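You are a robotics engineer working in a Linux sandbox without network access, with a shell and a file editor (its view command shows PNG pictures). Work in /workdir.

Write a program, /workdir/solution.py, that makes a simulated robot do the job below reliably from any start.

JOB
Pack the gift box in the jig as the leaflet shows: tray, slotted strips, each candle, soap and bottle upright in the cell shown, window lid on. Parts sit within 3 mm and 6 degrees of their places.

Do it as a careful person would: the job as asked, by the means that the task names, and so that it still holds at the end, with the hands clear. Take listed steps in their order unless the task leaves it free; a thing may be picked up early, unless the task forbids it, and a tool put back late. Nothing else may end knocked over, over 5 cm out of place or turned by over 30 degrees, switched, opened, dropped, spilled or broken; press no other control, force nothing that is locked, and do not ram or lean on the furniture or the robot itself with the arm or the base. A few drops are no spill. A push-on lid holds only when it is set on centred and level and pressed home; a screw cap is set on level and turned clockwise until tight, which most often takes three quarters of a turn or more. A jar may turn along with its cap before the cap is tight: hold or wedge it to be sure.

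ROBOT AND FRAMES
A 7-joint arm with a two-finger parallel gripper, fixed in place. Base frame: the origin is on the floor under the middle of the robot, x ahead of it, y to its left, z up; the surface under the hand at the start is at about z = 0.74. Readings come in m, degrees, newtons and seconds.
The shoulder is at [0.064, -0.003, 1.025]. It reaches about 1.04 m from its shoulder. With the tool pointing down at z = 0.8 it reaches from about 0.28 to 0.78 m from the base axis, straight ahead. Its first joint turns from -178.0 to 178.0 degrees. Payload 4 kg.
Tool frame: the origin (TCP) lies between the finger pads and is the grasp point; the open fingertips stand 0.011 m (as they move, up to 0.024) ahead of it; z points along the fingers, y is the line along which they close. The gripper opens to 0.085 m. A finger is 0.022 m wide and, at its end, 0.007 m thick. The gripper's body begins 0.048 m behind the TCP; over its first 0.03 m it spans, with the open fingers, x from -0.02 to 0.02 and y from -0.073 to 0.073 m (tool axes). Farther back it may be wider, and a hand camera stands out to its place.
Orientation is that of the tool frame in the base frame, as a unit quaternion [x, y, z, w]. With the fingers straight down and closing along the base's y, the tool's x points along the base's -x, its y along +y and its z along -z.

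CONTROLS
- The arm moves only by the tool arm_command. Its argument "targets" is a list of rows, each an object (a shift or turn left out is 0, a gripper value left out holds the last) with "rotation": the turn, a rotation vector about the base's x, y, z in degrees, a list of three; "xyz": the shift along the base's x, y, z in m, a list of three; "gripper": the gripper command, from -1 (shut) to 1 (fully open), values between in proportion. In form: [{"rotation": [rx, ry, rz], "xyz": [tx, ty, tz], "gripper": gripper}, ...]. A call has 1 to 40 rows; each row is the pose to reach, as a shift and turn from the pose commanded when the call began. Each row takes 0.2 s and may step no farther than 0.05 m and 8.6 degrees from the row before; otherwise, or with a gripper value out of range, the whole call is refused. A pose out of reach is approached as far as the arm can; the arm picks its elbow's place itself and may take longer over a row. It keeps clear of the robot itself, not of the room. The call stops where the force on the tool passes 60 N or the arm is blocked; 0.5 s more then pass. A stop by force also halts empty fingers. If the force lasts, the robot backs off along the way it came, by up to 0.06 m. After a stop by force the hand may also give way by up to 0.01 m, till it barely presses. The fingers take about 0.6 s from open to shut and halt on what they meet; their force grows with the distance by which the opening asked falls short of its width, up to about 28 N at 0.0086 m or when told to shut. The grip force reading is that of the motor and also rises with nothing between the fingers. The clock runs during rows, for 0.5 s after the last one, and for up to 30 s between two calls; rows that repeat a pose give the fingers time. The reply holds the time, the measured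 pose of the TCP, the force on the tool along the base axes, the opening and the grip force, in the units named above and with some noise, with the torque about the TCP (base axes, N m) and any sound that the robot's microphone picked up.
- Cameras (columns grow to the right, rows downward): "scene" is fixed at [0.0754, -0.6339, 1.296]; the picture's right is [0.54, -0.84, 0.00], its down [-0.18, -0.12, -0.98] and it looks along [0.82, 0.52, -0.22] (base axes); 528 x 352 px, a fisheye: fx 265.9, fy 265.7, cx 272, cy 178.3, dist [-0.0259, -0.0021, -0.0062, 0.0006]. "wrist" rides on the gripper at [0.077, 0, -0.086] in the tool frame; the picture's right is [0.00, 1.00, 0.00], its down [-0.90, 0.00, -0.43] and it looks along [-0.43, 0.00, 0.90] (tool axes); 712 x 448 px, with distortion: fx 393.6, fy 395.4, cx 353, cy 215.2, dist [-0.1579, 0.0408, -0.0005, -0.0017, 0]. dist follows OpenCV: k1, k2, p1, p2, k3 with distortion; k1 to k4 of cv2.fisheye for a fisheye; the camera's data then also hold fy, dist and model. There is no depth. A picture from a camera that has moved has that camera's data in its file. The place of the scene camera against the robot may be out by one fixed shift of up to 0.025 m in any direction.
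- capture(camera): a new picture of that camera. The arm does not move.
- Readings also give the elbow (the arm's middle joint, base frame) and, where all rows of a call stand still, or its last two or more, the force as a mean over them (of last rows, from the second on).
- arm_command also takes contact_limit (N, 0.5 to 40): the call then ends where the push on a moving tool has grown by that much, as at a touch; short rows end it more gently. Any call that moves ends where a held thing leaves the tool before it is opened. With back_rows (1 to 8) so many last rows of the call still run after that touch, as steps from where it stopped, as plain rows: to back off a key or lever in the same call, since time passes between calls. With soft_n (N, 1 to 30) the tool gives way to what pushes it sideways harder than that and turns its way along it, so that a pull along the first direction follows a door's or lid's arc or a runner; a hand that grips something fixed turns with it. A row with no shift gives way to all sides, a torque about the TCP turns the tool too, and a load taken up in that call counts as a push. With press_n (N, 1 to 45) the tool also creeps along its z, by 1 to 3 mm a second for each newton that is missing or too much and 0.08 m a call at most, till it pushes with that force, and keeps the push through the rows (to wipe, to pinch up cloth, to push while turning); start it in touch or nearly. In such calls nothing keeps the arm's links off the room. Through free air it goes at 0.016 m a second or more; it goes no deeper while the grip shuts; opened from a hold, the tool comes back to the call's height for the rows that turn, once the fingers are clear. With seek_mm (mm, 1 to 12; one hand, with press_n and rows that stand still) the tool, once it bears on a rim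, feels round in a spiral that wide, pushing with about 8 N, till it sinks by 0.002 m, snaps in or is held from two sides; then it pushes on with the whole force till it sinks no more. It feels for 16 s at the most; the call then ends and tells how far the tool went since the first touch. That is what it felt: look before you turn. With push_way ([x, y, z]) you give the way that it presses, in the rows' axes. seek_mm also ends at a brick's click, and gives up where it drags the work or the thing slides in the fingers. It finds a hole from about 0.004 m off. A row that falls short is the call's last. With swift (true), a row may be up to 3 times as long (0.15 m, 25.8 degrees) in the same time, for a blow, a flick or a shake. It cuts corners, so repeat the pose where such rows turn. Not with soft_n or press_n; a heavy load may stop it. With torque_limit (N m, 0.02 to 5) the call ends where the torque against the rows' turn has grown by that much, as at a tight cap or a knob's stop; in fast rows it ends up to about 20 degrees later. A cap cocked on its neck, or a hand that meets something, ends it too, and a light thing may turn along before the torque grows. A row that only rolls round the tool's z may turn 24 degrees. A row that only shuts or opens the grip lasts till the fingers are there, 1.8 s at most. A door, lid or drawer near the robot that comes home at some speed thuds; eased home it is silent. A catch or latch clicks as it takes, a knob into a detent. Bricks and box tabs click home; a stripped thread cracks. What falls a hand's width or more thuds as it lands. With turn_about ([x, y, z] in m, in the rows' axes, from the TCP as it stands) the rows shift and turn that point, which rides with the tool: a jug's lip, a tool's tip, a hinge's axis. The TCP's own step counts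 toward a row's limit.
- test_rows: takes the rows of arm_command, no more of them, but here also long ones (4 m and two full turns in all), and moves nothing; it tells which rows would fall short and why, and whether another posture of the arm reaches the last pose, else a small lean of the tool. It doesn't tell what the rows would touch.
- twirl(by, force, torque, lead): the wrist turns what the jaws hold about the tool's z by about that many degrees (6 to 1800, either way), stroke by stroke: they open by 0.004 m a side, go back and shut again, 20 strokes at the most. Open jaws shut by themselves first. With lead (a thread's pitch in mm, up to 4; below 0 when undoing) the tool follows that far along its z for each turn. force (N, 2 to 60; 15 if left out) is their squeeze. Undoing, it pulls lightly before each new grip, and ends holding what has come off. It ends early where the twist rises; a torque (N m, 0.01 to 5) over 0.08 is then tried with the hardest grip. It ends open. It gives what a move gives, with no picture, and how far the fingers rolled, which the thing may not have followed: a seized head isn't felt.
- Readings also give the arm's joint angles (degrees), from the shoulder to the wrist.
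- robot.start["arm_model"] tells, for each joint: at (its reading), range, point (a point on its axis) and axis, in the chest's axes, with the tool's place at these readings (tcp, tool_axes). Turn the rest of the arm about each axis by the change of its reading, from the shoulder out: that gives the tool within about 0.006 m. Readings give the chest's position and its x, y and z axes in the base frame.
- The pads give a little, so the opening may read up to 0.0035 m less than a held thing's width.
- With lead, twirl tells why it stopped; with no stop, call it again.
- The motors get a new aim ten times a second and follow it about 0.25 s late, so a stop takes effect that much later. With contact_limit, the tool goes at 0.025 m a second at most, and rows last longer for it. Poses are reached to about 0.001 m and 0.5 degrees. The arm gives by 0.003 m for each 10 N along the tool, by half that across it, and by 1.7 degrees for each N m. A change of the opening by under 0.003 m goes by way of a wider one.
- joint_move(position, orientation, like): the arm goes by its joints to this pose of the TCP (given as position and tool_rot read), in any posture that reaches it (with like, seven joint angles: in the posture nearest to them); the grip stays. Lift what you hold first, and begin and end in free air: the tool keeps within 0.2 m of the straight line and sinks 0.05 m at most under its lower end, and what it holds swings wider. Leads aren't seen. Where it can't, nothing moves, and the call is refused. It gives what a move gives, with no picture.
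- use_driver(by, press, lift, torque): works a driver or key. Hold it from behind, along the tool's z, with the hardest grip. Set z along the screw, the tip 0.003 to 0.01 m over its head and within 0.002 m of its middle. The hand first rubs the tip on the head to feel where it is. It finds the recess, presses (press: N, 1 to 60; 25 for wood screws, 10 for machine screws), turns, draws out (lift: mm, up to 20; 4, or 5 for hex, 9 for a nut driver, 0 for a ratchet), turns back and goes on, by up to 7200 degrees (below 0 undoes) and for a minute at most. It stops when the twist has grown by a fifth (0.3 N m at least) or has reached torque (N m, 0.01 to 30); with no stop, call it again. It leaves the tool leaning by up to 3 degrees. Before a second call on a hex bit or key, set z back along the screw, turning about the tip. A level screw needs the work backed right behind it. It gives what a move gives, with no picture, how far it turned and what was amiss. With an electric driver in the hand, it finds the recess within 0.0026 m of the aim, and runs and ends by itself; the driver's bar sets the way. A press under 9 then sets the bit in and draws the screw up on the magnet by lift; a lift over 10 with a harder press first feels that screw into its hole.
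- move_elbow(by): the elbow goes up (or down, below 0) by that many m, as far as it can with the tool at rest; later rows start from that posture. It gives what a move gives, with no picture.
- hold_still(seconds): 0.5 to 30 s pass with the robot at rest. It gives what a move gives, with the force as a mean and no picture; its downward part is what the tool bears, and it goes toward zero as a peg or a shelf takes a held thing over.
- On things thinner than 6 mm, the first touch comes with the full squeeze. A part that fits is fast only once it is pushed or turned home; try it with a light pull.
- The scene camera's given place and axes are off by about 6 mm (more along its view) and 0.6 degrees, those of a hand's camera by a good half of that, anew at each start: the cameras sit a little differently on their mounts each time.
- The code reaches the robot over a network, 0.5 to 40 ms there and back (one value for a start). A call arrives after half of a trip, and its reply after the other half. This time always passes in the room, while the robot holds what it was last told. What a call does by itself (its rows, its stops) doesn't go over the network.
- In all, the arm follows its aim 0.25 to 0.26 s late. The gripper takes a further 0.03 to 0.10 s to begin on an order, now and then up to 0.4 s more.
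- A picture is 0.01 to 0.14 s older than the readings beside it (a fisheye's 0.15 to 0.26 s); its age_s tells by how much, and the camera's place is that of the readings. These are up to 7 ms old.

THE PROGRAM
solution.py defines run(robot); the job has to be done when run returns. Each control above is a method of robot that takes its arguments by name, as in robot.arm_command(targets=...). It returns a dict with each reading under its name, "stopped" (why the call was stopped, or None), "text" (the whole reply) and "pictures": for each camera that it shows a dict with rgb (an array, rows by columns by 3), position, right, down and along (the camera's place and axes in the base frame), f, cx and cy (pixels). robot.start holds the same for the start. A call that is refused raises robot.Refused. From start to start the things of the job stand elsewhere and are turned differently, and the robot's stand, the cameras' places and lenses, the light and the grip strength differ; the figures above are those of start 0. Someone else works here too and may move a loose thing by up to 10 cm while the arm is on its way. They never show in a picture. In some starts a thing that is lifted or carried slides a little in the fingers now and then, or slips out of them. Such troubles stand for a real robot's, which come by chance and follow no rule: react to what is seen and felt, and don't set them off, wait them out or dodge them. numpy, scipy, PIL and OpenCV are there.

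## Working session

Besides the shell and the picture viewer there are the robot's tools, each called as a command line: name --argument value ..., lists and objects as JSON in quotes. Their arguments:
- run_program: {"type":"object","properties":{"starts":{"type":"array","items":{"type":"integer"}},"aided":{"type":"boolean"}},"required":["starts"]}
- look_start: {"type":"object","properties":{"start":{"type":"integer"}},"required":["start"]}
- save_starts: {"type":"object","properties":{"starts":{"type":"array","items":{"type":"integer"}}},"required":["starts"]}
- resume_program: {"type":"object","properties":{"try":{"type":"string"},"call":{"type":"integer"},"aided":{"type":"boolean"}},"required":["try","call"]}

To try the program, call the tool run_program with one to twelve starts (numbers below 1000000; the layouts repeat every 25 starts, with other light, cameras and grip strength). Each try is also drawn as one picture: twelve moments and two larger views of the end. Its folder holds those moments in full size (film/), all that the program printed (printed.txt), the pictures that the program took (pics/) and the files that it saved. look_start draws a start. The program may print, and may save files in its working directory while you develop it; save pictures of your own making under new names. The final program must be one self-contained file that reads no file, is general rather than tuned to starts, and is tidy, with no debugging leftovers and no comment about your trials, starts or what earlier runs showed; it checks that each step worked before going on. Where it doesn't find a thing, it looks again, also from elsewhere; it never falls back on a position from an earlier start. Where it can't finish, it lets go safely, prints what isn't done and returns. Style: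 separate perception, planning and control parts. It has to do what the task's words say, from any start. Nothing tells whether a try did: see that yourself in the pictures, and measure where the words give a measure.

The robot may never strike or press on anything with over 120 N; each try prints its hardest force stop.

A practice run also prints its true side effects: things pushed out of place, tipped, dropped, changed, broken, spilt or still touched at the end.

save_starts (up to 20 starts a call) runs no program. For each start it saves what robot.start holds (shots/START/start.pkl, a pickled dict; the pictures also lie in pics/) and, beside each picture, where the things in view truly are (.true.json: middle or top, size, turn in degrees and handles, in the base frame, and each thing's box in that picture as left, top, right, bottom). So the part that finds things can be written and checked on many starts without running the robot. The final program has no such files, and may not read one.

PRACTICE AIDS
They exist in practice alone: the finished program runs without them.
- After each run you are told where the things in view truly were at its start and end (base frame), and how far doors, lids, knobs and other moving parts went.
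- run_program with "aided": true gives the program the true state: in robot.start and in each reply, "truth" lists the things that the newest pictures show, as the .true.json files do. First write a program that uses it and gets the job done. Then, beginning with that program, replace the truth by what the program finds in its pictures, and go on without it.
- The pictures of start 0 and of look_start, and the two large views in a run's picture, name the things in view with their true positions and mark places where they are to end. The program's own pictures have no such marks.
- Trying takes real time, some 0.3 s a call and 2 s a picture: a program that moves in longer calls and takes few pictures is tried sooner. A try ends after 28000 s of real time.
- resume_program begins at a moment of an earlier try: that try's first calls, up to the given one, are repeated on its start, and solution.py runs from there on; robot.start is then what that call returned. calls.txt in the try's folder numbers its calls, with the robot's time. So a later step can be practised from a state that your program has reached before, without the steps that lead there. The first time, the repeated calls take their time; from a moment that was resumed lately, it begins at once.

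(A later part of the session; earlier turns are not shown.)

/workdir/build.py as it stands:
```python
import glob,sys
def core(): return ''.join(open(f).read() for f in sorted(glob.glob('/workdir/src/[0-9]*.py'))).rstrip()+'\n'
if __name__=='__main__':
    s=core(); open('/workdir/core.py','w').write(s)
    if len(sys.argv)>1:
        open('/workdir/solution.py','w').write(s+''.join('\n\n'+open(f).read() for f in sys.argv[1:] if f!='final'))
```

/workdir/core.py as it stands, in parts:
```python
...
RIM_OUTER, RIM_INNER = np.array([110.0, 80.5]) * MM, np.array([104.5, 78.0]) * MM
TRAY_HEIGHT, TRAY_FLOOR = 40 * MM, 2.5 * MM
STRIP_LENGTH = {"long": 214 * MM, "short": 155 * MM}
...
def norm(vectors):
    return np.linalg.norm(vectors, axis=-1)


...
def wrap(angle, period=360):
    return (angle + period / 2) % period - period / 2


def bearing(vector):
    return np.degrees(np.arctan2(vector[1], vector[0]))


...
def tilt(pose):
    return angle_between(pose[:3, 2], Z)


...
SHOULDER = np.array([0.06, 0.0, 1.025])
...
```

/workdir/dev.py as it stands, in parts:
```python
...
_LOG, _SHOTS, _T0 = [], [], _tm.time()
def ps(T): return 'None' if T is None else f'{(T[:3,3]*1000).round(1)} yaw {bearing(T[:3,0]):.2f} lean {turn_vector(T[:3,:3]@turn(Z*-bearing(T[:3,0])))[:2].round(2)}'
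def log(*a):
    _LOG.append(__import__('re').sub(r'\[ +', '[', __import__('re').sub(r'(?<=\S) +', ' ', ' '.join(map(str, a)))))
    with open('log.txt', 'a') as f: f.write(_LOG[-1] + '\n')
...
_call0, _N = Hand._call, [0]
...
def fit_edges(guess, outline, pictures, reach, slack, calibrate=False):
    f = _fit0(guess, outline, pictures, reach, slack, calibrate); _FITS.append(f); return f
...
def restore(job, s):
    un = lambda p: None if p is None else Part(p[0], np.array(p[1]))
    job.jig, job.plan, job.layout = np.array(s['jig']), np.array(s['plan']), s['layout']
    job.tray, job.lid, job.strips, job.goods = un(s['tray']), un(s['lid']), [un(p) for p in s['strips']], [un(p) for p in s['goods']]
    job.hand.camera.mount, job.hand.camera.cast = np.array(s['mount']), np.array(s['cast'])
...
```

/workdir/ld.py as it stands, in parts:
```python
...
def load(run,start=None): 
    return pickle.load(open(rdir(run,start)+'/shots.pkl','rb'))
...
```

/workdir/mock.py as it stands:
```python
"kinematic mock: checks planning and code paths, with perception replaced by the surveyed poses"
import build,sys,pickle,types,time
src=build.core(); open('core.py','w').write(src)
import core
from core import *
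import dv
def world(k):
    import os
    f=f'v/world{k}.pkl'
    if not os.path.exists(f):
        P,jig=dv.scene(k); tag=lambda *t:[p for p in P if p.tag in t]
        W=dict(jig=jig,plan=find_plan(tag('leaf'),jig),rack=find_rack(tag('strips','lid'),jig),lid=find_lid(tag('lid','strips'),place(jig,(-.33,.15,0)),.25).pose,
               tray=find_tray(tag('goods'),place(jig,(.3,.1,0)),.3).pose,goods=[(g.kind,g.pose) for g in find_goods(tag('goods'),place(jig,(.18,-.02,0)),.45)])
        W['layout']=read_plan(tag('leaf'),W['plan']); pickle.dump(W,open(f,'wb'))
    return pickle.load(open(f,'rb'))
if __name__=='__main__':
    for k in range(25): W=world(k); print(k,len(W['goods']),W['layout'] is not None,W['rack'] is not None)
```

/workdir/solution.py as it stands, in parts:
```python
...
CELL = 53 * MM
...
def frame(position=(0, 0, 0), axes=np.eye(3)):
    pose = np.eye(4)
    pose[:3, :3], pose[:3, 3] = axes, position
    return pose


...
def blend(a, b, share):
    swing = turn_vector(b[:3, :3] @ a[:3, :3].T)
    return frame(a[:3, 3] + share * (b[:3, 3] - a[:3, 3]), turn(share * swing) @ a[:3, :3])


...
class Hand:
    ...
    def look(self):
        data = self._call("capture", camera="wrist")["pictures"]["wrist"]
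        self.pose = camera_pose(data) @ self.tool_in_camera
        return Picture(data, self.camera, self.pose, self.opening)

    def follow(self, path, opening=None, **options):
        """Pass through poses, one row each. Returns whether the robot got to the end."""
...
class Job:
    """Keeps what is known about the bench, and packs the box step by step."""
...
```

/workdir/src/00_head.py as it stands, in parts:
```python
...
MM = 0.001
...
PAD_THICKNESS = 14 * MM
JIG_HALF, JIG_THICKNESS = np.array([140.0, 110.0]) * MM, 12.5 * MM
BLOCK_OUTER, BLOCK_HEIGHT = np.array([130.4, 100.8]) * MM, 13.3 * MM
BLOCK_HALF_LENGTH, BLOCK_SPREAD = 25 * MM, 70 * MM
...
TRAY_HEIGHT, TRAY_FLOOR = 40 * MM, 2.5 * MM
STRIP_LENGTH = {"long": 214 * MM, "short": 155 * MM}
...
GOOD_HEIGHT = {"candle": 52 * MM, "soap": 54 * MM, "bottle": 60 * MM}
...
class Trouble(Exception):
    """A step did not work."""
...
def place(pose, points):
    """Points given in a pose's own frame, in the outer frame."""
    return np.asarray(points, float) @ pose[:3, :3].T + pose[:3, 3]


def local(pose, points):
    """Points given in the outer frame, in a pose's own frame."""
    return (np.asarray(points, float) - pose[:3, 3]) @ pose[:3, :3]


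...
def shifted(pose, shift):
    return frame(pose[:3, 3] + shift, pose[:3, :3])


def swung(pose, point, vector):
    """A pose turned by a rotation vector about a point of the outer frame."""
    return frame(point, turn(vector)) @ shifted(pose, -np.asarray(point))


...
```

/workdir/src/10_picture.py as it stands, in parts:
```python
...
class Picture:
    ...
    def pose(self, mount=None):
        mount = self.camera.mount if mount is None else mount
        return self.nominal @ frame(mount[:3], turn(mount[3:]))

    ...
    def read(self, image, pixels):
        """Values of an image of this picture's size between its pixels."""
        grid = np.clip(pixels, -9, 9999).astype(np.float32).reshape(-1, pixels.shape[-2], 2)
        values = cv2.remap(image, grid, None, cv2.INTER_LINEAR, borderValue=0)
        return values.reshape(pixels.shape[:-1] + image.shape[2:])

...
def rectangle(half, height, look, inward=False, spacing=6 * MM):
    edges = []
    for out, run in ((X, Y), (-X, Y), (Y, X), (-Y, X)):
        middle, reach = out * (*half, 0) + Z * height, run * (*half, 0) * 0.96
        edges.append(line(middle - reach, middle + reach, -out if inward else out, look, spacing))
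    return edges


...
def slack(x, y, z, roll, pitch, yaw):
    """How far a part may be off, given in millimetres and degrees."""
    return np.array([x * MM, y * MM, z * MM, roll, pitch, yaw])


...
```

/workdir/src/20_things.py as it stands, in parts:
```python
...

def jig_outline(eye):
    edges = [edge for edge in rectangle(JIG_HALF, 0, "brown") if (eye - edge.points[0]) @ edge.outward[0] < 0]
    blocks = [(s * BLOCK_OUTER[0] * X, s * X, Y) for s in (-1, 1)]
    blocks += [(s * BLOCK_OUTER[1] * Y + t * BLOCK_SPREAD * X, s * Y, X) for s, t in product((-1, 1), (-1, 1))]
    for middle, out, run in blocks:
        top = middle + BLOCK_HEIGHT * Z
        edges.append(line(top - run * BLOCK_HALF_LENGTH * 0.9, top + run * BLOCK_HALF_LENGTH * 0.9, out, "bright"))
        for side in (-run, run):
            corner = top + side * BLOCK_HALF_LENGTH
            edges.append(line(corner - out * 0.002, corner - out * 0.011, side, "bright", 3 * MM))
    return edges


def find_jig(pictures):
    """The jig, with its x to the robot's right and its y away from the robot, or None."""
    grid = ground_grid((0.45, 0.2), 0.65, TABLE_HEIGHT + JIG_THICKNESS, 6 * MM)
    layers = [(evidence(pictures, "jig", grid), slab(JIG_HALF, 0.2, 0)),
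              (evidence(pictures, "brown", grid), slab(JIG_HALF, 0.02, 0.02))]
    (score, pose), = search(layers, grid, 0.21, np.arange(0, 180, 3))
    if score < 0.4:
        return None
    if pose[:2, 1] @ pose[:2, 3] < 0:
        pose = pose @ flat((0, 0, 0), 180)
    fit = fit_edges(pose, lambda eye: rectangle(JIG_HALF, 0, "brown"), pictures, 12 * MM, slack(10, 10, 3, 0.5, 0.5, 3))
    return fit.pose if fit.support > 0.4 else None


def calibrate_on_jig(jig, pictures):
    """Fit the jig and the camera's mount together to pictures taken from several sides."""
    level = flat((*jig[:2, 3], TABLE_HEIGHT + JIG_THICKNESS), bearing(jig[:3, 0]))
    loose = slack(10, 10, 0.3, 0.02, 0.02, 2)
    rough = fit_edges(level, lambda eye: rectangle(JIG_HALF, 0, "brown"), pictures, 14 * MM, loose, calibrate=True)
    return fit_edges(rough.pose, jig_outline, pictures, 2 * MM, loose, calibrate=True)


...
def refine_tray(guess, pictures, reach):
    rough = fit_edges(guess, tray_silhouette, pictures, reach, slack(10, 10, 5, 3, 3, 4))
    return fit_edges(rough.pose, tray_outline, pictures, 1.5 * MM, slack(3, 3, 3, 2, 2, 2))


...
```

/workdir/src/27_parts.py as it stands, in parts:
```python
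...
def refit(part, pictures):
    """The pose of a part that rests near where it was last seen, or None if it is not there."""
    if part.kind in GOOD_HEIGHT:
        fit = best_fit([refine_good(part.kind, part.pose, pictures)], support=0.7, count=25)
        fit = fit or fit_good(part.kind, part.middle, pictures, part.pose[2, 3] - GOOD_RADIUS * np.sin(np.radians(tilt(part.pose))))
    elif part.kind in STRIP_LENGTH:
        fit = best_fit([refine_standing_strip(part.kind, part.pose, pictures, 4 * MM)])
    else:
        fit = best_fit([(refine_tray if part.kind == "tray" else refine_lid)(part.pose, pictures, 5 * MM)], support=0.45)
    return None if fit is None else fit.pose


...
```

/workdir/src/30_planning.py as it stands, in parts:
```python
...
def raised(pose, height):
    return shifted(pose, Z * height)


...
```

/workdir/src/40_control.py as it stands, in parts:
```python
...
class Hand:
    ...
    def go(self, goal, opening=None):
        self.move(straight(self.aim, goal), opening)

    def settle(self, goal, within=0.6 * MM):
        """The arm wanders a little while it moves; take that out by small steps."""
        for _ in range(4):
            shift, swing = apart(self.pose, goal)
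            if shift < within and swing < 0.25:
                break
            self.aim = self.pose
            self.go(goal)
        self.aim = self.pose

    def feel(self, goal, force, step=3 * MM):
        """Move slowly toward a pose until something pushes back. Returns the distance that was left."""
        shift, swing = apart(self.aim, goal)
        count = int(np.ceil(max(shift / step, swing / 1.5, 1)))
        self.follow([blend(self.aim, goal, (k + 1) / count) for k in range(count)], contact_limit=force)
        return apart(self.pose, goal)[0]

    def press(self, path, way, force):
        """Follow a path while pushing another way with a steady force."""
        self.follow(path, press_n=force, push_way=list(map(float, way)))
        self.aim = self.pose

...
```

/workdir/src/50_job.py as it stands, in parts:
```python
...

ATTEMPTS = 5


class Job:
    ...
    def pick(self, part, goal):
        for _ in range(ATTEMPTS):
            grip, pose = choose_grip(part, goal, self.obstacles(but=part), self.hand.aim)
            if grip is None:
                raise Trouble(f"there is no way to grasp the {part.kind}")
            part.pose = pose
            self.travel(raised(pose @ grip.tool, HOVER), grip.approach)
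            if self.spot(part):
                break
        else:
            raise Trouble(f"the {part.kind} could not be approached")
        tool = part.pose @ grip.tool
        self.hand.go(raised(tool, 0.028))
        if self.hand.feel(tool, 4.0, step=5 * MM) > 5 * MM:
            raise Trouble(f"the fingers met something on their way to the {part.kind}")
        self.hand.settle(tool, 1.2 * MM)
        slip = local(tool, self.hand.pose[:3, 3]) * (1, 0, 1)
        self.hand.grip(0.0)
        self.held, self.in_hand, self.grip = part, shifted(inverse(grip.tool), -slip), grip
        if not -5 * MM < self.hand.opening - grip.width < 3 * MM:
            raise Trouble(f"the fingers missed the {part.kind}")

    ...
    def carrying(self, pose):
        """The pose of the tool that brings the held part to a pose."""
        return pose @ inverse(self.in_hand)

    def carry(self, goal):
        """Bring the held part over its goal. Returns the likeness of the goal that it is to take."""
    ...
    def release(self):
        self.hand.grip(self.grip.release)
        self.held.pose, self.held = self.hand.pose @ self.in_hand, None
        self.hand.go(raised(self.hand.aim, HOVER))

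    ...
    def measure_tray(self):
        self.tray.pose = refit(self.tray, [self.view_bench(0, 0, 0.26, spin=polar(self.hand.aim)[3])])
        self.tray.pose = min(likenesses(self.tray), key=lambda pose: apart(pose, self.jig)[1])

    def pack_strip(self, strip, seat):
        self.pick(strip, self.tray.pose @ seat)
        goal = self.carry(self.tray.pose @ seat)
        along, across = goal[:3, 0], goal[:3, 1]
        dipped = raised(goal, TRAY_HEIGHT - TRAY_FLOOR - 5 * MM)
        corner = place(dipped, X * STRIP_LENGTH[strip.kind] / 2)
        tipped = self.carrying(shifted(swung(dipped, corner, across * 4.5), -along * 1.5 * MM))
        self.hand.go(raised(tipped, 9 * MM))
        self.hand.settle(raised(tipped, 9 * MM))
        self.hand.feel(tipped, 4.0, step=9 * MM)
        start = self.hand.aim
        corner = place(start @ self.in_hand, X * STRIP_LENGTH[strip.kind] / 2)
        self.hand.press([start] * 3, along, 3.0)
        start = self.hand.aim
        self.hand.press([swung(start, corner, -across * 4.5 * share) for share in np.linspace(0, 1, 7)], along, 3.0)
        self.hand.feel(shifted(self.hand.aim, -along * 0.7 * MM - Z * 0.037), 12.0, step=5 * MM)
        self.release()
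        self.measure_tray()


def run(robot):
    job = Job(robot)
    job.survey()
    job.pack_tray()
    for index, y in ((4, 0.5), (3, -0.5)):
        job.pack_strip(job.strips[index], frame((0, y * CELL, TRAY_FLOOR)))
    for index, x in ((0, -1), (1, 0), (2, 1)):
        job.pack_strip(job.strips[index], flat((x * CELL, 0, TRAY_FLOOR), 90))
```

View /workdir/v/a.png

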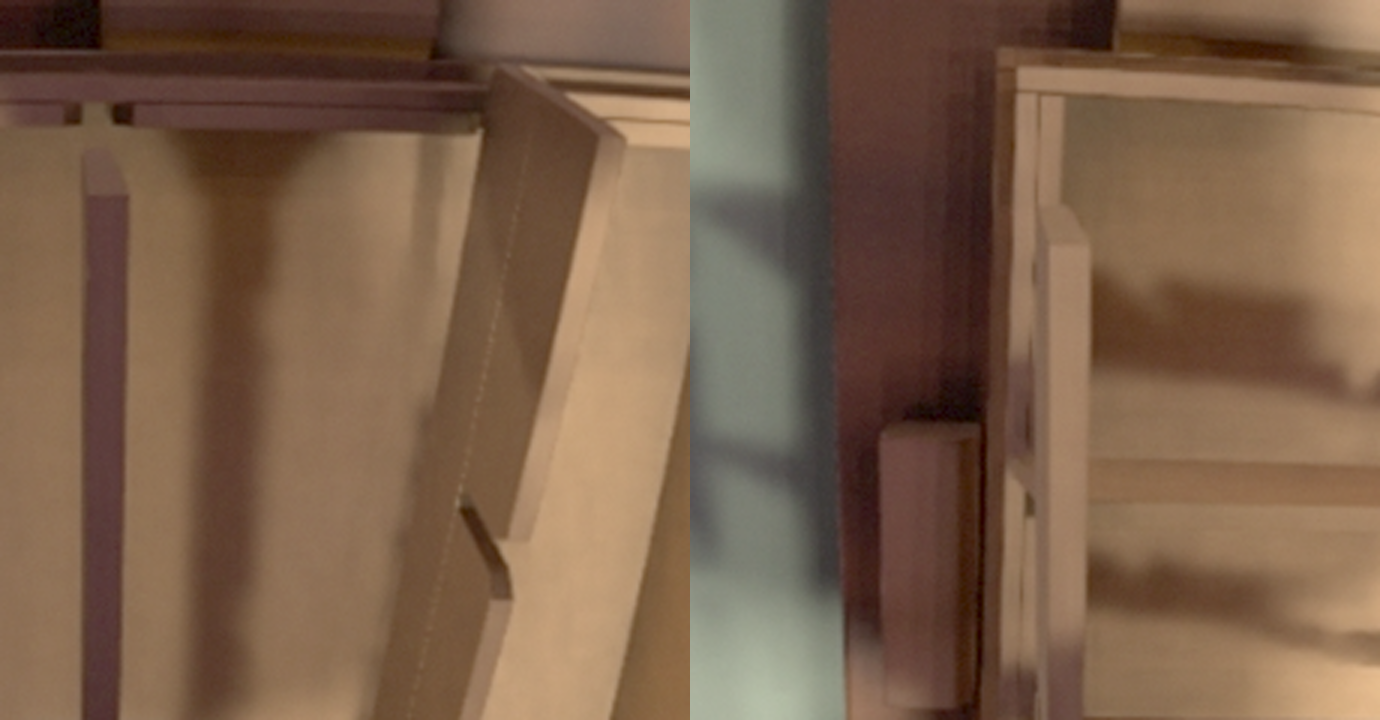

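```bash
cd /workdir && python3 - <<'EOF'
def sub(f,*pairs):
    s=open(f).read()
    for a,b in zip(pairs[::2],pairs[1::2]):
        assert a in s,(f,a)
        s=s.replace(a,b)
    open(f,'w').write(s)
open('ed.py','w').write('''def sub(f,*pairs):
    s=open(f).read()
    for a,b in zip(pairs[::2],pairs[1::2]):
        assert a in s,(f,a)
        s=s.replace(a,b)
    open(f,'w').write(s)
def between(f,a,b,new):
    s=open(f).read(); i=s.index(a); j=len(s) if b is None else s.index(b,i+1); open(f,'w').write(s[:i]+new+s[j:])
H,P,T,G,K,L,C,J=['/workdir/src/'+n for n in ('00_head.py','10_picture.py','20_things.py','25_goods.py','27_parts.py','30_planning.py','40_control.py','50_job.py')]
''')
EOF
python3 - <<'EOF'
from ed import *
sub(H,'JIG_HALF, JIG_THICKNESS = np.array([140.0, 110.0]) * MM, 12.5 * MM','JIG_HALF, JIG_THICKNESS, JIG_BEVEL = np.array([140.0, 110.0]) * MM, 14 * MM, 1.5 * MM','* MM, 13.3 * MM','* MM, 11.8 * MM')
sub(T,'''def jig_outline(eye):
    edges = [edge for edge in rectangle(JIG_HALF, 0, "brown") if''','''def board_outline(eye):
    return rectangle(JIG_HALF, -JIG_BEVEL, "brown")


def jig_outline(eye):
    edges = [edge for edge in board_outline(eye) if''','lambda eye: rectangle(JIG_HALF, 0, "brown")','board_outline','slack(10, 10, 0.3, 0.02, 0.02, 2)','slack(10, 10, 0.03, 0.02, 0.02, 2)',
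'''    rough = fit_edges(guess, tray_silhouette, pictures, reach, slack(10, 10, 5, 3, 3, 4))
    return fit_edges(rough.pose, tray_outline, pictures, 1.5 * MM, slack(3, 3, 3, 2, 2, 2))
''','''    """The silhouette guides best on the bench, and the rim on the jig, which is brown too."""
    roughs = [fit_edges(guess, outline, pictures, reach, slack(10, 10, 5, 3, 3, 4)) for outline in (tray_silhouette, tray_rim)]
    return max((fit_edges(rough.pose, tray_outline, pictures, 1.5 * MM, slack(3, 3, 3, 2, 2, 2)) for rough in roughs),
               key=lambda fit: fit.count)
''')
sub(K,'''    if part.kind in GOOD_HEIGHT:
        room[5] = 0.01
''','''    if part.kind in GOOD_HEIGHT:
        room[5] = 0.01
    elif part.kind != "lid":
        room = np.minimum(room, slack(4, 4, 0.3, 0.2, 0.2, 0.5))
''')
sub(C,'within=0.6 * MM','within=0.9 * MM','swing < 0.25','swing < 0.5')
sub(J,'self.hand.settle(tool, 1.2 * MM)','self.hand.settle(tool, 1.6 * MM)')
between(J,'    def pack_strip','def run(robot)','''    def pack_strip(self, strip, seat):
        self.pick(strip, self.tray.pose @ seat)
        goal = self.carry(self.tray.pose @ seat)
        self.slot_in(goal)
        self.release()
        self.measure_tray()

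    def slot_in(self, goal):
        """Dip one end of the held strip, keep it against the wall, lower the other end and push both home."""
        hand, along, across = self.hand, goal[:3, 0], goal[:3, 1]
        end = X * STRIP_LENGTH[self.held.kind] / 2
        dipped = shifted(goal, Z * (TRAY_HEIGHT - TRAY_FLOOR - DIP) - along * 1.7 * MM)
        tipped = self.carrying(swung(dipped, place(dipped, end), across * DIP_ANGLE))
        hand.go(raised(tipped, DIP + 4 * MM))
        hand.settle(raised(tipped, DIP + 4 * MM))
        if hand.feel(tipped, 2.5, step=7 * MM) > 3 * MM:
            raise Trouble("the strip's first end missed its place")
        hand.press([hand.aim] * 2, along, 3.0)
        rim = place(hand.aim @ self.in_hand, end + Z * DIP)
        hand.press([swung(hand.aim, rim, -across * DIP_ANGLE * share) for share in np.linspace(0.1, 1, 7)], along, 3.0)
        if abs(local(goal, (hand.pose @ self.in_hand)[:3, 3])[0]) > 4.5 * MM or abs(hand.moment @ across) > 0.13:
            raise Trouble("the strip's second end missed its place")
        home = self.carrying(goal)
        hand.feel(shifted(hand.aim, -along * 0.7 * MM + Z * (home[2, 3] - hand.aim[2, 3] - 4 * MM)), 12.0, step=5 * MM)
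        if hand.pose[2, 3] > home[2, 3] + 3 * MM:
            raise Trouble("the strip did not go down")


''')
sub(J,'ATTEMPTS = 5','ATTEMPTS = 5\nDIP, DIP_ANGLE = 10 * MM, 6.0')
EOF
python3 build.py dev.py && python3 -c "import solution"
cat > lg.sh <<'EOF'
#!/bin/bash
# lg.sh RUN START FROMPATTERN N
sed -n "/$3/,\$p" /workdir/runs/$1_start$2/log.txt | sed 's/pack_//' | grep -v "${5:-ZZZ}" | cut -c1-200 | head -${4:-60}
EOF
chmod +x lg.sh
```

```text
(no output)
```

run_program --starts '[1,4]' --aided true

```text
start 1: the program ran to its end; ended at 77 s after 51 calls; force stops 0; side effects: gift long1 is still touched; picture: runs/016_start1/film.png
truly, at the start (base frame, m): kraft tray middle [0.678, -0.136, 0.766], turned -90.0 degrees; long strip middle [0.5, 0.484, 0.762], turned -88.0 degrees; long strip middle [0.533, 0.485, 0.762], turned -88.0 degrees; short strip middle [0.401, 0.481, 0.762], turned -88.0 degrees; short strip middle [0.434, 0.482, 0.762], turned -88.0 degrees; short strip middle [0.467, 0.483, 0.762], turned -88.0 degrees; green candle middle [0.429, 0.179, 0.766], turned 19.0 degrees; oil bottle middle [0.555, -0.155, 0.776], turned 165.0 degrees; pink soap middle [0.545, -0.224, 0.773], turned -89.0 degrees; green candle middle [0.484, -0.162, 0.772], turned 107.0 degrees; oil bottle middle [0.421, -0.319, 0.77], turned -131.0 degrees; pink soap middle [0.425, 0.098, 0.767], turned 98.0 degrees; green candle middle [0.373, -0.169, 0.769], turned -96.0 degrees; oil bottle middle [0.615, -0.293, 0.773], turned -20.0 degrees; pink soap middle [0.347, 0.138, 0.767], turned -63.0 degrees; green candle middle [0.494, -0.33, 0.766], turned 88.0 degrees
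truly, at the end (base frame, m): kraft tray middle [0.579, 0.189, 0.774], turned -90.0 degrees; long strip middle [0.5, 0.484, 0.762], turned -88.0 degrees; long strip middle [0.604, 0.187, 0.807], turned -90.0 degrees; short strip middle [0.434, 0.482, 0.762], turned -88.0 degrees; short strip middle [0.467, 0.483, 0.762], turned -88.0 degrees; green candle middle [0.429, 0.179, 0.766], turned 19.0 degrees; oil bottle middle [0.555, -0.155, 0.776], turned 165.0 degrees; pink soap middle [0.545, -0.224, 0.773], turned -89.0 degrees; green candle middle [0.484, -0.162, 0.772], turned 107.0 degrees; oil bottle middle [0.421, -0.319, 0.77], turned -131.0 degrees; pink soap middle [0.425, 0.098, 0.767], turned 98.0 degrees; green candle middle [0.373, -0.169, 0.769], turned -96.0 degrees; oil bottle middle [0.615, -0.293, 0.773], turned -20.0 degrees; pink soap middle [0.347, 0.138, 0.767], turned -63.0 degrees; green candle middle [0.494, -0.33, 0.766], turned 88.0 degrees; oil bottle middle [0.414, -0.091, 0.776], turned -88.0 degrees
9, in run
    try: _main(robot)
         ~~~~~^^^^^^^
  File "solution.py", line 1481, in run
    job.pack_strip(job.strips[index], frame((0, y * CELL, TRAY_FLOOR)))
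    ~~~~~~~~~~~~~~^^^^^^^^^^^^^^^^^^^^^^^^^^^^^^^^^^^^^^^^^^^^^^^^^^^^^
  File "solution.py", line 1543, in f
    r = f0(self, *a, **k); checkpoint(f'{name}{_N[0]}'); return r
  File "solution.py", line 1451, in pack_strip
    self.slot_in(goal)
    ~~~~~~~~~~~~^^^^^^
  File "solution.py", line 1469, in slot_in
    raise Trouble("the strip's second end missed its place")
<run_path>.Trouble: the strip's second end missed its place

start 4: the program ran to its end; ended at 79 s after 51 calls; force stops 0; side effects: gift long1 is still touched; picture: runs/016_start4/film.png
truly, at the start (base frame, m): kraft tray middle [0.708, 0.371, 0.766], turned -132.0 degrees; long strip middle [0.078, 0.639, 0.762], turned -41.0 degrees; long strip middle [0.1, 0.664, 0.762], turned -41.0 degrees; short strip middle [0.013, 0.565, 0.762], turned -41.0 degrees; short strip middle [0.035, 0.59, 0.762], turned -41.0 degrees; short strip middle [0.056, 0.615, 0.762], turned -41.0 degrees; green candle middle [0.349, 0.233, 0.769], turned 177.0 degrees; oil bottle middle [0.299, 0.288, 0.77], turned -165.0 degrees; pink soap middle [0.646, 0.016, 0.767], turned -123.0 degrees; green candle middle [0.395, 0.163, 0.772], turned -20.0 degrees; oil bottle middle [0.2, 0.289, 0.77], turned 113.0 degrees; pink soap middle [0.572, 0.492, 0.767], turned -159.0 degrees; green candle middle [0.431, 0.091, 0.77], turned -132.0 degrees; oil bottle middle [0.703, 0.148, 0.773], turned -149.0 degrees; pink soap middle [0.21, 0.392, 0.767], turned 179.0 degrees; green candle middle [0.603, -0.028, 0.766], turned -126.0 degrees
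truly, at the end (base frame, m): kraft tray middle [0.346, 0.473, 0.775], turned -45.0 degrees; long strip middle [0.078, 0.639, 0.762], turned -41.0 degrees; long strip middle [0.364, 0.492, 0.792], turned -45.0 degrees; short strip middle [0.013, 0.565, 0.762], turned -41.0 degrees; short strip middle [0.035, 0.59, 0.762], turned -41.0 degrees; short strip middle [0.056, 0.615, 0.762], turned -41.0 degrees; green candle middle [0.349, 0.233, 0.769], turned 177.0 degrees; oil bottle middle [0.299, 0.288, 0.77], turned -165.0 degrees; pink soap middle [0.646, 0.016, 0.767], turned -123.0 degrees; green candle middle [0.395, 0.163, 0.772], turned -20.0 degrees; oil bottle middle [0.2, 0.289, 0.77], turned 113.0 degrees; pink soap middle [0.572, 0.492, 0.767], turned -159.0 degrees; green candle middle [0.431, 0.091, 0.77], turned -132.0 degrees; pink soap middle [0.21, 0.392, 0.767], turned 179.0 degrees; green candle middle [0.603, -0.028, 0.766], turned -126.0 degrees; oil bottle middle [0.561, 0.169, 0.776], turned -153.0 degrees
File "solution.py", line 1549, in run
    try: _main(robot)
         ~~~~~^^^^^^^
  File "solution.py", line 1481, in run
    job.pack_strip(job.strips[index], frame((0, y * CELL, TRAY_FLOOR)))
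    ~~~~~~~~~~~~~~^^^^^^^^^^^^^^^^^^^^^^^^^^^^^^^^^^^^^^^^^^^^^^^^^^^^^
  File "solution.py", line 1543, in f
    r = f0(self, *a, **k); checkpoint(f'{name}{_N[0]}'); return r
  File "solution.py", line 1451, in pack_strip
    self.slot_in(goal)
    ~~~~~~~~~~~~^^^^^^
  File "solution.py", line 1473, in slot_in
    raise Trouble("the strip did not go down")
<run_path>.Trouble: the strip did not go down
```

```bash
cd /workdir && for s in 1 4; do ./lg.sh 016 $s "CHECKPOINT survey" 60 'pick\|settle\|PIC\|travel\|release n\|CHECK\|refit long\|refit short'; done
```

```text
    refit tray [678. -135.3 746. ] yaw 90.03 lean [-0.27 0.46] moved [-0.5 -0.2 0.2] [1. -0.1 0. ] [(0.89, 94), (0.96, 115), (0.94, 213), (0.94, 213)]
    refit_held tray [576. 189.7 829.5] yaw 90.19 lean [0.02 -0.05] moved [-0.6 0. -0. ] [0. 0.1 0. ] [(0.72, 43), (0.72, 43)]
#31 t54 tray n3 e[-0.1 -0.5 1.7] 0.16 p[655.4 230.7 816.4] F[0.4 0.6 0.5] M[-0.04 0.01 -0. ] w2.7 q3 2 
#33 t56 tray>feel n3 e[0. 1.2 -4. ] 0.56 p[657.1 230.8 802.3] F[1.5 4. -2.2] M[0.21 -0.03 -0.02] w3.1 q3 1 
#34 t57 tray>release>grip n1 e[-0.1 1.3 -4.1] 0.81 p[657.2 230.7 802.4] F[0.2 0.3 -0.2] M[-0.01 -0.01 -0.02] w15.8 q3 1 
    refit tray [578. 188.6 753.7] yaw 89.89 lean [-0.02 -0.01] moved [0.5 0.1 -2.4] [-0.8 0.1 -0.3] [(0.0, 0), (0.97, 144), (0.64, 144), (0.65, 144)]
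    refit_held long [604.8 189.5 829.2] yaw 90.00 lean [0.02 0.38] moved [-0. -0.2 0. ] [0. 0. 0.2] [(0.81, 30), (0.76, 26)]
#46 t72 strip>slot_in n2 e[2.6 1.2 1.3] 0.28 p[605.4 232.9 843.6] F[0.9 -0.2 -0.7] M[0.03 -0. -0.01] w3.2 q3 2 
#49 t74 strip>slot_in>feel n3 e[-0.6 -0.8 -1. ] 0.30 p[603.3 229.7 832. ] F[0. -0.1 0.5] M[-0.02 0. -0.01] w3.2 q3 2 
#50 t76 strip>slot_in>press n2 e[1. 0.4 -1.3] 0.20 p[604.5 231.3 832.3] F[-2.9 -0.7 -2. ] M[0.01 -0.02 -0.02] w3.2 q3 2 
#51 t77 strip>slot_in>press n7 e[-0. -0.4 -2.7] 0.81 p[604.1 227.5 828. ] F[-4.9 -0.3 -5.3] M[-0.02 -0.43 -0.04] w3.2 q3 -1 
TROUBLE the strip's second end missed its place strip>slot_in
Traceback (most recent call last):
  File "solution.py", line 1549, in run
    try: _main(robot)
         ~~~~~^^^^^^^
  File "solution.py", line 1481, in run
    job.strip(job.strips[index], frame((0, y * CELL, TRAY_FLOOR)))
    ~~~~~~~~~~~~~~^^^^^^^^^^^^^^^^^^^^^^^^^^^^^^^^^^^^^^^^^^^^^^^^^^^^^
  File "solution.py", line 1543, in f
    r = f0(self, *a, **k); checkpoint(f'{name}{_N[0]}'); return r
  File "solution.py", line 1451, in strip
    self.slot_in(goal)
    ~~~~~~~~~~~~^^^^^^
  File "solution.py", line 1469, in slot_in
    raise Trouble("the strip's second end missed its place")
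<run_path>.Trouble: the strip's second end missed its place

    refit tray [707.5 370.2 744.6] yaw -131.90 lean [-1.41 2.67] moved [-0.2 -0.1 -1.3] [-1.4 -0.1 0.1] [(0.98, 79), (0.96, 77), (0.96, 155), (0.97, 157)]
    refit_held tray [345.3 470.9 827.1] yaw -44.95 lean [-0.06 -0.22] moved [-0.2 -0.2 0. ] [0.2 0. 0. ] [(0.69, 45), (0.69, 45)]
#30 t54 tray n3 e[0.1 0.5 0.6] 0.18 p[431.3 403.3 816.8] F[-0.3 0.3 0.5] M[-0.02 0.01 0.01] w6.2 q3 -6 
#31 t55 tray>feel n3 e[0.4 -0.8 -2. ] 0.26 p[430.6 404.4 799.6] F[1.8 0. -2.1] M[0.04 -0.21 0.05] w6.2 q3 -6 
#32 t56 tray>release>grip n1 e[0.6 -0.5 0. ] 0.26 p[430.9 404.4 797.6] F[1.1 0.4 -0.4] M[-0.01 -0. 0. ] w15.8 q3 -6 
    refit tray [344.7 471.3 753.9] yaw -44.85 lean [-0.18 -0.04] moved [-0.6 -1.1 2.9] [0.2 -0.1 0.1] [(0.01, 1), (0.99, 163), (0.52, 134), (0.65, 164)]
    refit_held long [363.2 490.1 832.6] yaw 135.76 lean [-0. -0.15] moved [-0.3 0.2 -0. ] [-0.1 0. 0.2] [(0.78, 39), (0.78, 39)]
#43 t71 strip>slot_in n2 e[0. 0.5 -1.3] 0.34 p[333.9 521. 844.9] F[0.1 -0.4 -0.5] M[0.04 -0.01 0.01] w2.7 q3 -23 
#48 t75 strip>slot_in>feel n3 e[0. -0.2 0.1] 0.47 p[333.5 520.4 829.5] F[0.5 0.2 -0.3] M[0.03 -0.01 -0.02] w2.7 q3 -23 
#49 t76 strip>slot_in>press n2 e[1.8 0.4 -0.4] 0.45 p[332.7 522.1 829.9] F[-2.2 -0.4 -0.3] M[-0.02 -0.01 0. ] w2.7 q3 -22 
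#50 t78 strip>slot_in>press n7 e[1.8 0.1 0.1] 0.41 p[334. 521. 822.9] F[-5. -0.6 -0.8] M[-0. -0.1 -0.08] w3.3 q3 -25 
#51 t79 strip>slot_in>feel n7 e[-1. 0.9 -23.5] 0.38 p[335.8 520.6 814.8] F[-0.4 1.1 0.2] M[0.02 -0.02 -0.04] w2.9 q3 -25 STOP stopped in row 4: touch 
TROUBLE the strip did not go down strip>slot_in
Traceback (most recent call last):
  File "solution.py", line 1549, in run
    try: _main(robot)
         ~~~~~^^^^^^^
  File "solution.py", line 1481, in run
    job.strip(job.strips[index], frame((0, y * CELL, TRAY_FLOOR)))
    ~~~~~~~~~~~~~~^^^^^^^^^^^^^^^^^^^^^^^^^^^^^^^^^^^^^^^^^^^^^^^^^^^^^
  File "solution.py", line 1543, in f
    r = f0(self, *a, **k); checkpoint(f'{name}{_N[0]}'); return r
  File "solution.py", line 1451, in strip
    self.slot_in(goal)
    ~~~~~~~~~~~~^^^^^^
  File "solution.py", line 1473, in slot_in
    raise Trouble("the strip did not go down")
<run_path>.Trouble: the strip did not go down
```

```bash
cd /workdir && cat > res.py <<'EOF'
"res.py RUN START CHECKPOINTNAME body.py : body defines go(job)"
import sys,glob,pickle,numpy as np,build
run,start,name,body=sys.argv[1:5]
f=sorted(glob.glob(f'runs/{int(run):03d}_start{start}/state_{name}*.pkl'))[0]; s=pickle.load(open(f,'rb'))
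def L(x):
    if isinstance(x,np.ndarray): return x.tolist()
    if isinstance(x,dict): return {k:L(v) for k,v in x.items()}
    if isinstance(x,(list,tuple)): return [L(v) for v in x]
    return x
src=build.core()+'\n\n'+open('dev.py').read()+'\n'+open(body).read()+f'''
_STATE={L(s)!r}
class _R:
    def __init__(s,r):
        s._r=r; s.start=dict(r.arm_command(targets=[{{}}])); s.start['pictures']=r.capture(camera='wrist')['pictures']
    def __getattr__(s,n): return getattr(s._r,n)
def _main(robot):
    job=Job(_R(robot)); restore(job,_STATE); _N[0]=_STATE['call']+2; go(job)
'''
open('solution.py','w').write(src); compile(src,'s','exec'); print('try',f.split('/')[1],'call',s['call'])
EOF
cat > exp/slot.py <<'EOF'
def truth_of(name):
    return [(t['centre'],t['yaw'],t['tilt'],t['foot_top_z']) for t in _SHOTS[-1]['truth'] if name in t['name']]
def go(job):
    strip=job.strips[4]; seat=frame((0,.5*CELL,TRAY_FLOOR)); hand=job.hand
    job.pick(strip, job.tray.pose@seat); goal=job.carry(job.tray.pose@seat)
    along, across = goal[:3, 0], goal[:3, 1]; end = X * STRIP_LENGTH[strip.kind] / 2
    def st(n):
        P=hand.pose@job.in_hand; e=local(job.jig,place(P,end))*1000
        log('==',n,'end',(abs(e[0])).round(1),e[1].round(1),e[2].round(1),'F',(hand.force@hand.pose[:3,:3]).round(1),'M',(hand.moment@hand.pose[:3,:3]).round(2),(hand.stopped or '')[:40])
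    for k,(inb,lat,soft) in enumerate([(3.5,1.5,1),(3.5,-1.5,1),(1.5,0,1),(1.5,1.5,0),(3.5,0,0),(1.5,-1.5,0)]):
        log('== TRY',inb,lat,soft)
        dipped = shifted(goal, Z * (TRAY_HEIGHT - TRAY_FLOOR - DIP) - along * inb * MM+across*lat*MM)
        tipped = job.carrying(swung(dipped, place(dipped, end), across * DIP_ANGLE))
        hand.go(raised(tipped, DIP + 4 * MM)); hand.settle(raised(tipped, DIP + 4 * MM))
        hand.feel(tipped, 2.5, step=7 * MM); st('dip')
        hand.press([hand.aim] * 2, along, 2.0); st('press')
        hand.press([shifted(hand.aim,across*s*MM) for s in (1.2,2.4,3,1.5,0,-1.5,-3,-1.5,0,0)], along, 2.0); st('wiggle')
        rim = place(hand.aim @ job.in_hand, end + Z * DIP)
        hand.press([swung(hand.aim, rim, -across * DIP_ANGLE * share) for share in np.linspace(0.1, 1, 7)], along, 2.0); st('level')
        home = job.carrying(goal)
        if abs(hand.moment@across)<0.3:
            hand.go(shifted(hand.aim,-along*1.6*MM)); st('back')
            tgt=shifted(hand.aim, Z * (home[2, 3] - hand.aim[2, 3] - 3 * MM))
            if soft: hand.follow([blend(hand.aim,tgt,s) for s in np.linspace(.1,1,8)],soft_n=1); hand.aim=hand.pose
            else: hand.feel(tgt, 12.0, step=5 * MM)
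            st('home')
        hand.look(); log('==',truth_of('tray'),truth_of('long'))
        hand.go(raised(hand.aim,.05)); hand.look(); log('==',truth_of('tray'),truth_of('long'),ps(hand.pose@job.in_hand))
EOF
python3 res.py 16 1 pack_tray exp/slot.py
```

```text
try 016_start1 call 37
```

resume_program --try "016_start1" --call 37 --aided true

```text
start 1: the program ran to its end; ended at 140 s after 76 calls; force stops 0; side effects: gift long1 is still touched; picture: runs/017_start1/film.png
truly, at the start (base frame, m): kraft tray middle [0.678, -0.136, 0.766], turned -90.0 degrees; long strip middle [0.5, 0.484, 0.762], turned -88.0 degrees; long strip middle [0.533, 0.485, 0.762], turned -88.0 degrees; short strip middle [0.401, 0.481, 0.762], turned -88.0 degrees; short strip middle [0.434, 0.482, 0.762], turned -88.0 degrees; short strip middle [0.467, 0.483, 0.762], turned -88.0 degrees; green candle middle [0.429, 0.179, 0.766], turned 19.0 degrees; oil bottle middle [0.555, -0.155, 0.776], turned 165.0 degrees; pink soap middle [0.545, -0.224, 0.773], turned -89.0 degrees; green candle middle [0.484, -0.162, 0.772], turned 107.0 degrees; oil bottle middle [0.421, -0.319, 0.77], turned -131.0 degrees; pink soap middle [0.425, 0.098, 0.767], turned 98.0 degrees; green candle middle [0.373, -0.169, 0.769], turned -96.0 degrees; oil bottle middle [0.615, -0.293, 0.773], turned -20.0 degrees; pink soap middle [0.347, 0.138, 0.767], turned -63.0 degrees; green candle middle [0.494, -0.33, 0.766], turned 88.0 degrees
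truly, at the end (base frame, m): kraft tray middle [0.578, 0.209, 0.78], turned -89.0 degrees; long strip middle [0.5, 0.484, 0.762], turned -88.0 degrees; long strip middle [0.605, 0.203, 0.848], turned -90.0 degrees; short strip middle [0.467, 0.483, 0.762], turned -88.0 degrees; green candle middle [0.429, 0.179, 0.766], turned 19.0 degrees; oil bottle middle [0.555, -0.155, 0.776], turned 165.0 degrees; pink soap middle [0.545, -0.224, 0.773], turned -89.0 degrees; green candle middle [0.484, -0.162, 0.772], turned 107.0 degrees; oil bottle middle [0.421, -0.319, 0.77], turned -131.0 degrees; pink soap middle [0.425, 0.098, 0.767], turned 98.0 degrees; green candle middle [0.373, -0.169, 0.769], turned -96.0 degrees; oil bottle middle [0.615, -0.293, 0.773], turned -20.0 degrees; pink soap middle [0.347, 0.138, 0.767], turned -63.0 degrees; green candle middle [0.494, -0.33, 0.766], turned 88.0 degrees; oil bottle middle [0.414, -0.091, 0.776], turned -88.0 degrees; pink soap middle [0.484, -0.043, 0.773], turned 110.0 degrees
```

```bash
cd /workdir && ls runs | tail -2; grep -h '==\|TROU\|Error' runs/017*/log.txt | cut -c1-260
```

```text
016_start4
017_start1
== TRY 3.5 1.5 1
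== dip end 103.3 24.3 30.0 F [0.3 0.5 -0.6] M [-0.01 -0.01 0. ] 
== press end 105.1 25.3 29.7 F [0.7 -0.5 -0.4] M [0.02 -0.01 -0. ] 
== wiggle end 109.4 25.7 29.7 F [0. 1. -0.1] M [0. -0.02 0.04] 
== level end 110.7 25.8 29.9 F [-2.7 0.3 -1.1] M [-0.04 -0.09 -0.05] 
== back end 110.6 25.7 29.8 F [-1.7 0.3 -0.1] M [-0.06 -0.06 -0.07] 
== home end 111.0 25.7 3.2 F [-1.2 0.2 -6. ] M [-0.02 -0.42 0. ] 
== [([0.577, 0.189, 0.774], -90.0, 0, [0.754, 0.794])] [([0.5, 0.484, 0.762], -88.0, 0, [0.744, 0.78]), ([0.603, 0.19, 0.776], -90.0, 0, [0.758, 0.794])]
== [([0.577, 0.191, 0.78], -89.0, 3, [0.754, 0.806])] [([0.5, 0.484, 0.762], -88.0, 0, [0.744, 0.78]), ([0.602, 0.19, 0.823], -90.0, 1, [0.803, 0.842])] [601.6 193.2 804.4] yaw 90.18 lean [0.61 0.25]
== TRY 3.5 -1.5 1
== dip end 103.2 30.1 30.3 F [-0.8 0.5 0.2] M [-0. -0.02 -0. ] 
== press end 104.8 30.3 30.6 F [0.1 -0.5 0.4] M [0. 0.01 0.01] 
== wiggle end 115.0 30.3 30.2 F [-0.2 0.4 -0.9] M [0.02 0.04 -0.03] 
== level end 120.5 31.2 32.8 F [-2.1 -0.3 -4. ] M [-0.01 -0.34 0.02] 
== [([0.577, 0.203, 0.78], -89.0, 3, [0.754, 0.807])] [([0.5, 0.484, 0.762], -88.0, 0, [0.744, 0.78]), ([0.608, 0.199, 0.808], -90.0, 2, [0.785, 0.83])]
== [([0.577, 0.205, 0.78], -89.0, 3, [0.754, 0.807])] [([0.5, 0.484, 0.762], -88.0, 0, [0.744, 0.78]), ([0.608, 0.2, 0.855], -90.0, 2, [0.833, 0.876])] [607.4 202.9 835. ] yaw 89.86 lean [-0.06 0.42]
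== TRY 1.5 0 1
== dip end 106.0 27.9 31.2 F [0.1 -0.3 -0. ] M [0. 0.01 0.01] 
== press end 107.7 28.3 31.2 F [0.1 -0.4 -0.9] M [0.02 0.07 0.01] 
== wiggle end 118.4 28.3 31.7 F [-0.3 -0.1 0.2] M [0.02 0.03 -0.01] 
== level end 125.4 27.9 31.2 F [-1.1 0.2 -2.1] M [-0.01 -0.34 -0.01] 
== [([0.577, 0.207, 0.78], -89.0, 3, [0.754, 0.807])] [([0.5, 0.484, 0.762], -88.0, 0, [0.744, 0.78]), ([0.605, 0.204, 0.806], -90.0, 3, [0.783, 0.83])]
== [([0.577, 0.208, 0.78], -89.0, 3, [0.754, 0.807])] [([0.5, 0.484, 0.762], -88.0, 0, [0.744, 0.78]), ([0.607, 0.206, 0.856], -90.0, 3, [0.833, 0.879])] [606.8 208.3 835.9] yaw 90.14 lean [0.08 -0.12]
== TRY 1.5 1.5 0
== dip end 106.0 25.2 29.2 F [0.7 -0.7 -0.4] M [0. 0.04 0.01] 
== press end 108.5 25.1 28.8 F [-0.7 0.2 -0.9] M [0.02 -0. 0.01] 
== wiggle end 118.0 25.4 29.1 F [0.2 0.8 0.2] M [0.01 0.01 -0. ] 
== level end 125.8 25.5 28.9 F [0. -0. -2.] M [0.02 -0.32 0.01] 
== [([0.577, 0.208, 0.78], -89.0, 3, [0.754, 0.807])] [([0.5, 0.484, 0.762], -88.0, 0, [0.744, 0.78]), ([0.602, 0.205, 0.805], -90.0, 4, [0.78, 0.831])]
== [([0.577, 0.208, 0.78], -89.0, 3, [0.754, 0.807])] [([0.5, 0.484, 0.762], -88.0, 0, [0.744, 0.78]), ([0.602, 0.207, 0.855], -90.0, 3, [0.831, 0.879])] [602. 209.7 834.6] yaw 89.84 lean [-0.19 0.37]
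== TRY 3.5 0 0
== dip end 102.6 28.9 29.1 F [0. -0.4 0.3] M [0.01 -0.04 0.05] 
== press end 104.2 29.0 29.2 F [-0. 0.8 -0.3] M [-0.02 0.01 -0.03] 
== wiggle end 114.4 29.0 29.4 F [-0.3 0. 0.4] M [0.02 -0.02 -0.04] 
== level end 122.6 28.7 30.0 F [-0.4 1. -1.1] M [0.01 -0.16 -0.04] 
== back end 121.4 28.5 29.2 F [0.4 0.9 -1.3] M [0.01 -0.18 -0.06] 
== home end 120.7 28.6 22.0 F [-1. -1.4 -2. ] M [0.05 -0.08 0. ] stopped in row 5: the force on the tool 
== [([0.577, 0.207, 0.78], -89.0, 3, [0.754, 0.807])] [([0.5, 0.484, 0.762], -88.0, 0, [0.744, 0.78]), ([0.606, 0.2, 0.8], -90.0, 7, [0.769, 0.831])]
== [([0.577, 0.207, 0.78], -89.0, 3, [0.754, 0.807])] [([0.5, 0.484, 0.762], -88.0, 0, [0.744, 0.78]), ([0.605, 0.2, 0.85], -90.0, 6, [0.821, 0.88])] [604.8 202.7 827.4] yaw 89.88 lean [0.03 -0.04]
== TRY 1.5 -1.5 0
== dip end 105.3 29.3 29.3 F [0.9 -0.8 0.1] M [0.03 0.03 0.01] 
== press end 107.2 29.3 29.3 F [0.2 -0.4 0.1] M [-0.03 -0.01 -0.01] 
== wiggle end 117.1 28.5 29.8 F [-0.4 -0.5 -0.3] M [0.02 -0. 0.01] 
== level end 125.8 28.7 29.5 F [-0.7 0.4 0. ] M [-0.04 -0.02 0.03] 
== back end 123.4 29.2 30.0 F [-0.1 1. 0.2] M [0.02 -0.02 -0.01] 
== home end 123.8 30.2 22.2 F [-1.1 -1. -1.4] M [0.01 -0.18 -0.02] stopped in row 5: the force on the tool 
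== [([0.578, 0.209, 0.78], -89.0, 3, [0.754, 0.807])] [([0.5, 0.484, 0.762], -88.0, 0, [0.744, 0.78]), ([0.608, 0.203, 0.8], -90.0, 7, [0.77, 0.831])]
== [([0.578, 0.209, 0.78], -89.0, 3, [0.754, 0.807])] [([0.5, 0.484, 0.762], -88.0, 0, [0.744, 0.78]), ([0.605, 0.203, 0.848], -90.0, 7, [0.818, 0.879])] [605.3 205.6 825.4] yaw 90.07 lean [-0.49 0.12]
```

```bash
cd /workdir && python3 - <<'EOF'
from ed import *
sub('mock.py',"tag=lambda *t:[p for p in P if p.tag in t]","alias={'left':'lid','mid':'goods','right':'goods','side':'goods'}; tag=lambda *t:[p for p in P if alias.get(p.tag,p.tag) in t]","k in range(25): W=world(k); print(k,len(W['goods']),W['layout'] is not None,W['rack'] is not None)",
"""k in range(25):
        W=world(k); L=local(W['jig'],W['lid'][:3,3]); o=W['lid'][:3,3]-SHOULDER
        print(k,len(W['goods']),W['layout'] is not None,W['rack'] is not None,'lid r',norm(o[:2]).round(3),'rel yaw',round(wrap(bearing(W['lid'][:3,0])-bearing(o),180)),'in jig',L.round(3),round(wrap(bearing(W['lid'][:3,0])-bearing(W['jig'][:3,0]),180)),'tilt',tilt(W['lid']).round(1),'robot',local(W['jig'],SHOULDER)[:2].round(2))""")
sub(H,'TRAY_HEIGHT, TRAY_FLOOR = 40 * MM, 2.5 * MM','TRAY_HEIGHT, TRAY_FLOOR = 40 * MM, 4 * MM')
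EOF
rm -f v/cal*.pkl v/world*.pkl; timeout 570 python3 mock.py 2>&1 | cut -c1-200
```

```text
0 11 True True lid r 0.849 rel yaw 80 in jig [-0.4    0.139 -0.006] 29 tilt 4.9 robot [ 0.14 -0.52]
1 12 True True lid r 0.842 rel yaw 50 in jig [-0.347  0.132 -0.004] -1 tilt 4.2 robot [ 0.19 -0.52]
2 12 True True lid r 0.866 rel yaw 51 in jig [-0.329  0.078 -0.001] -3 tilt 0.5 robot [ 0.19 -0.62]
3 11 True True lid r 0.715 rel yaw 50 in jig [-0.311  0.076 -0.002] -2 tilt 0.2 robot [ 0.13 -0.49]
4 12 True True lid r 0.823 rel yaw 89 in jig [-0.366  0.121 -0.002] 36 tilt 0.1 robot [ 0.13 -0.54]
5 11 True True lid r 0.793 rel yaw 51 in jig [-0.303  0.079 -0.002] -6 tilt 0.3 robot [ 0.13 -0.59]
6 12 True True lid r 0.795 rel yaw -34 in jig [-0.364  0.136 -0.004] -85 tilt 3.8 robot [ 0.13 -0.49]
7 12 True True lid r 0.898 rel yaw 72 in jig [-0.379  0.133 -0.005] 25 tilt 4.5 robot [ 0.24 -0.52]
8 12 True True lid r 0.796 rel yaw 53 in jig [-0.326  0.079 -0.002] 3 tilt 0.3 robot [ 0.18 -0.54]
9 12 True True lid r 0.847 rel yaw 80 in jig [-0.396  0.127 -0.006] 28 tilt 4.0 robot [ 0.13 -0.54]
10 12 True True lid r 0.839 rel yaw -50 in jig [-0.382  0.164 -0.005] 74 tilt 3.7 robot [ 0.08 -0.54]
11 12 True True lid r 0.787 rel yaw 48 in jig [-0.275  0.079 -0.002] -1 tilt 0.4 robot [ 0.24 -0.52]
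12 12 True True lid r 0.862 rel yaw 53 in jig [-0.311  0.072 -0.001] -2 tilt 0.2 robot [ 0.18 -0.64]
13 12 True True lid r 0.885 rel yaw 4 in jig [-0.388  0.132 -0.001] -51 tilt 0.2 robot [ 0.13 -0.59]
14 12 True True lid r 0.863 rel yaw -40 in jig [-0.331  0.12  -0.002] 87 tilt 0.2 robot [ 0.19 -0.57]
15 12 True True lid r 0.945 rel yaw 18 in jig [-0.369  0.157 -0.003] -32 tilt 4.3 robot [ 0.24 -0.57]
16 12 True True lid r 0.684 rel yaw 62 in jig [-0.309  0.076 -0.002] 6 tilt 0.3 robot [ 0.08 -0.49]
17 12 True True lid r 0.857 rel yaw 46 in jig [-0.384  0.108 -0.003] -3 tilt 4.0 robot [ 0.18 -0.54]
18 11 True True lid r 0.84 rel yaw -37 in jig [-0.391  0.136 -0.005] -88 tilt 4.0 robot [ 0.14 -0.52]
19 12 True True lid r 0.861 rel yaw 65 in jig [-0.374  0.111 -0.003] 11 tilt 4.4 robot [ 0.13 -0.59]
20 12 True True lid r 0.766 rel yaw 50 in jig [-0.342  0.08  -0.002] -1 tilt 0.2 robot [ 0.14 -0.52]
21 12 True True lid r 0.804 rel yaw 80 in jig [-0.424  0.14  -0.005] 29 tilt 3.9 robot [ 0.08 -0.49]
22 12 True True lid r 0.918 rel yaw 38 in jig [-0.412  0.077 -0.002] -3 tilt 0.3 robot [ 0.29 -0.52]
23 12 True True lid r 0.885 rel yaw -41 in jig [-0.376  0.17  -0.002] -87 tilt 0.0 robot [ 0.24 -0.47]
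24 12 True True lid r 0.871 rel yaw 38 in jig [-0.401  0.103 -0.002] -14 tilt 0.3 robot [ 0.13 -0.59]
```

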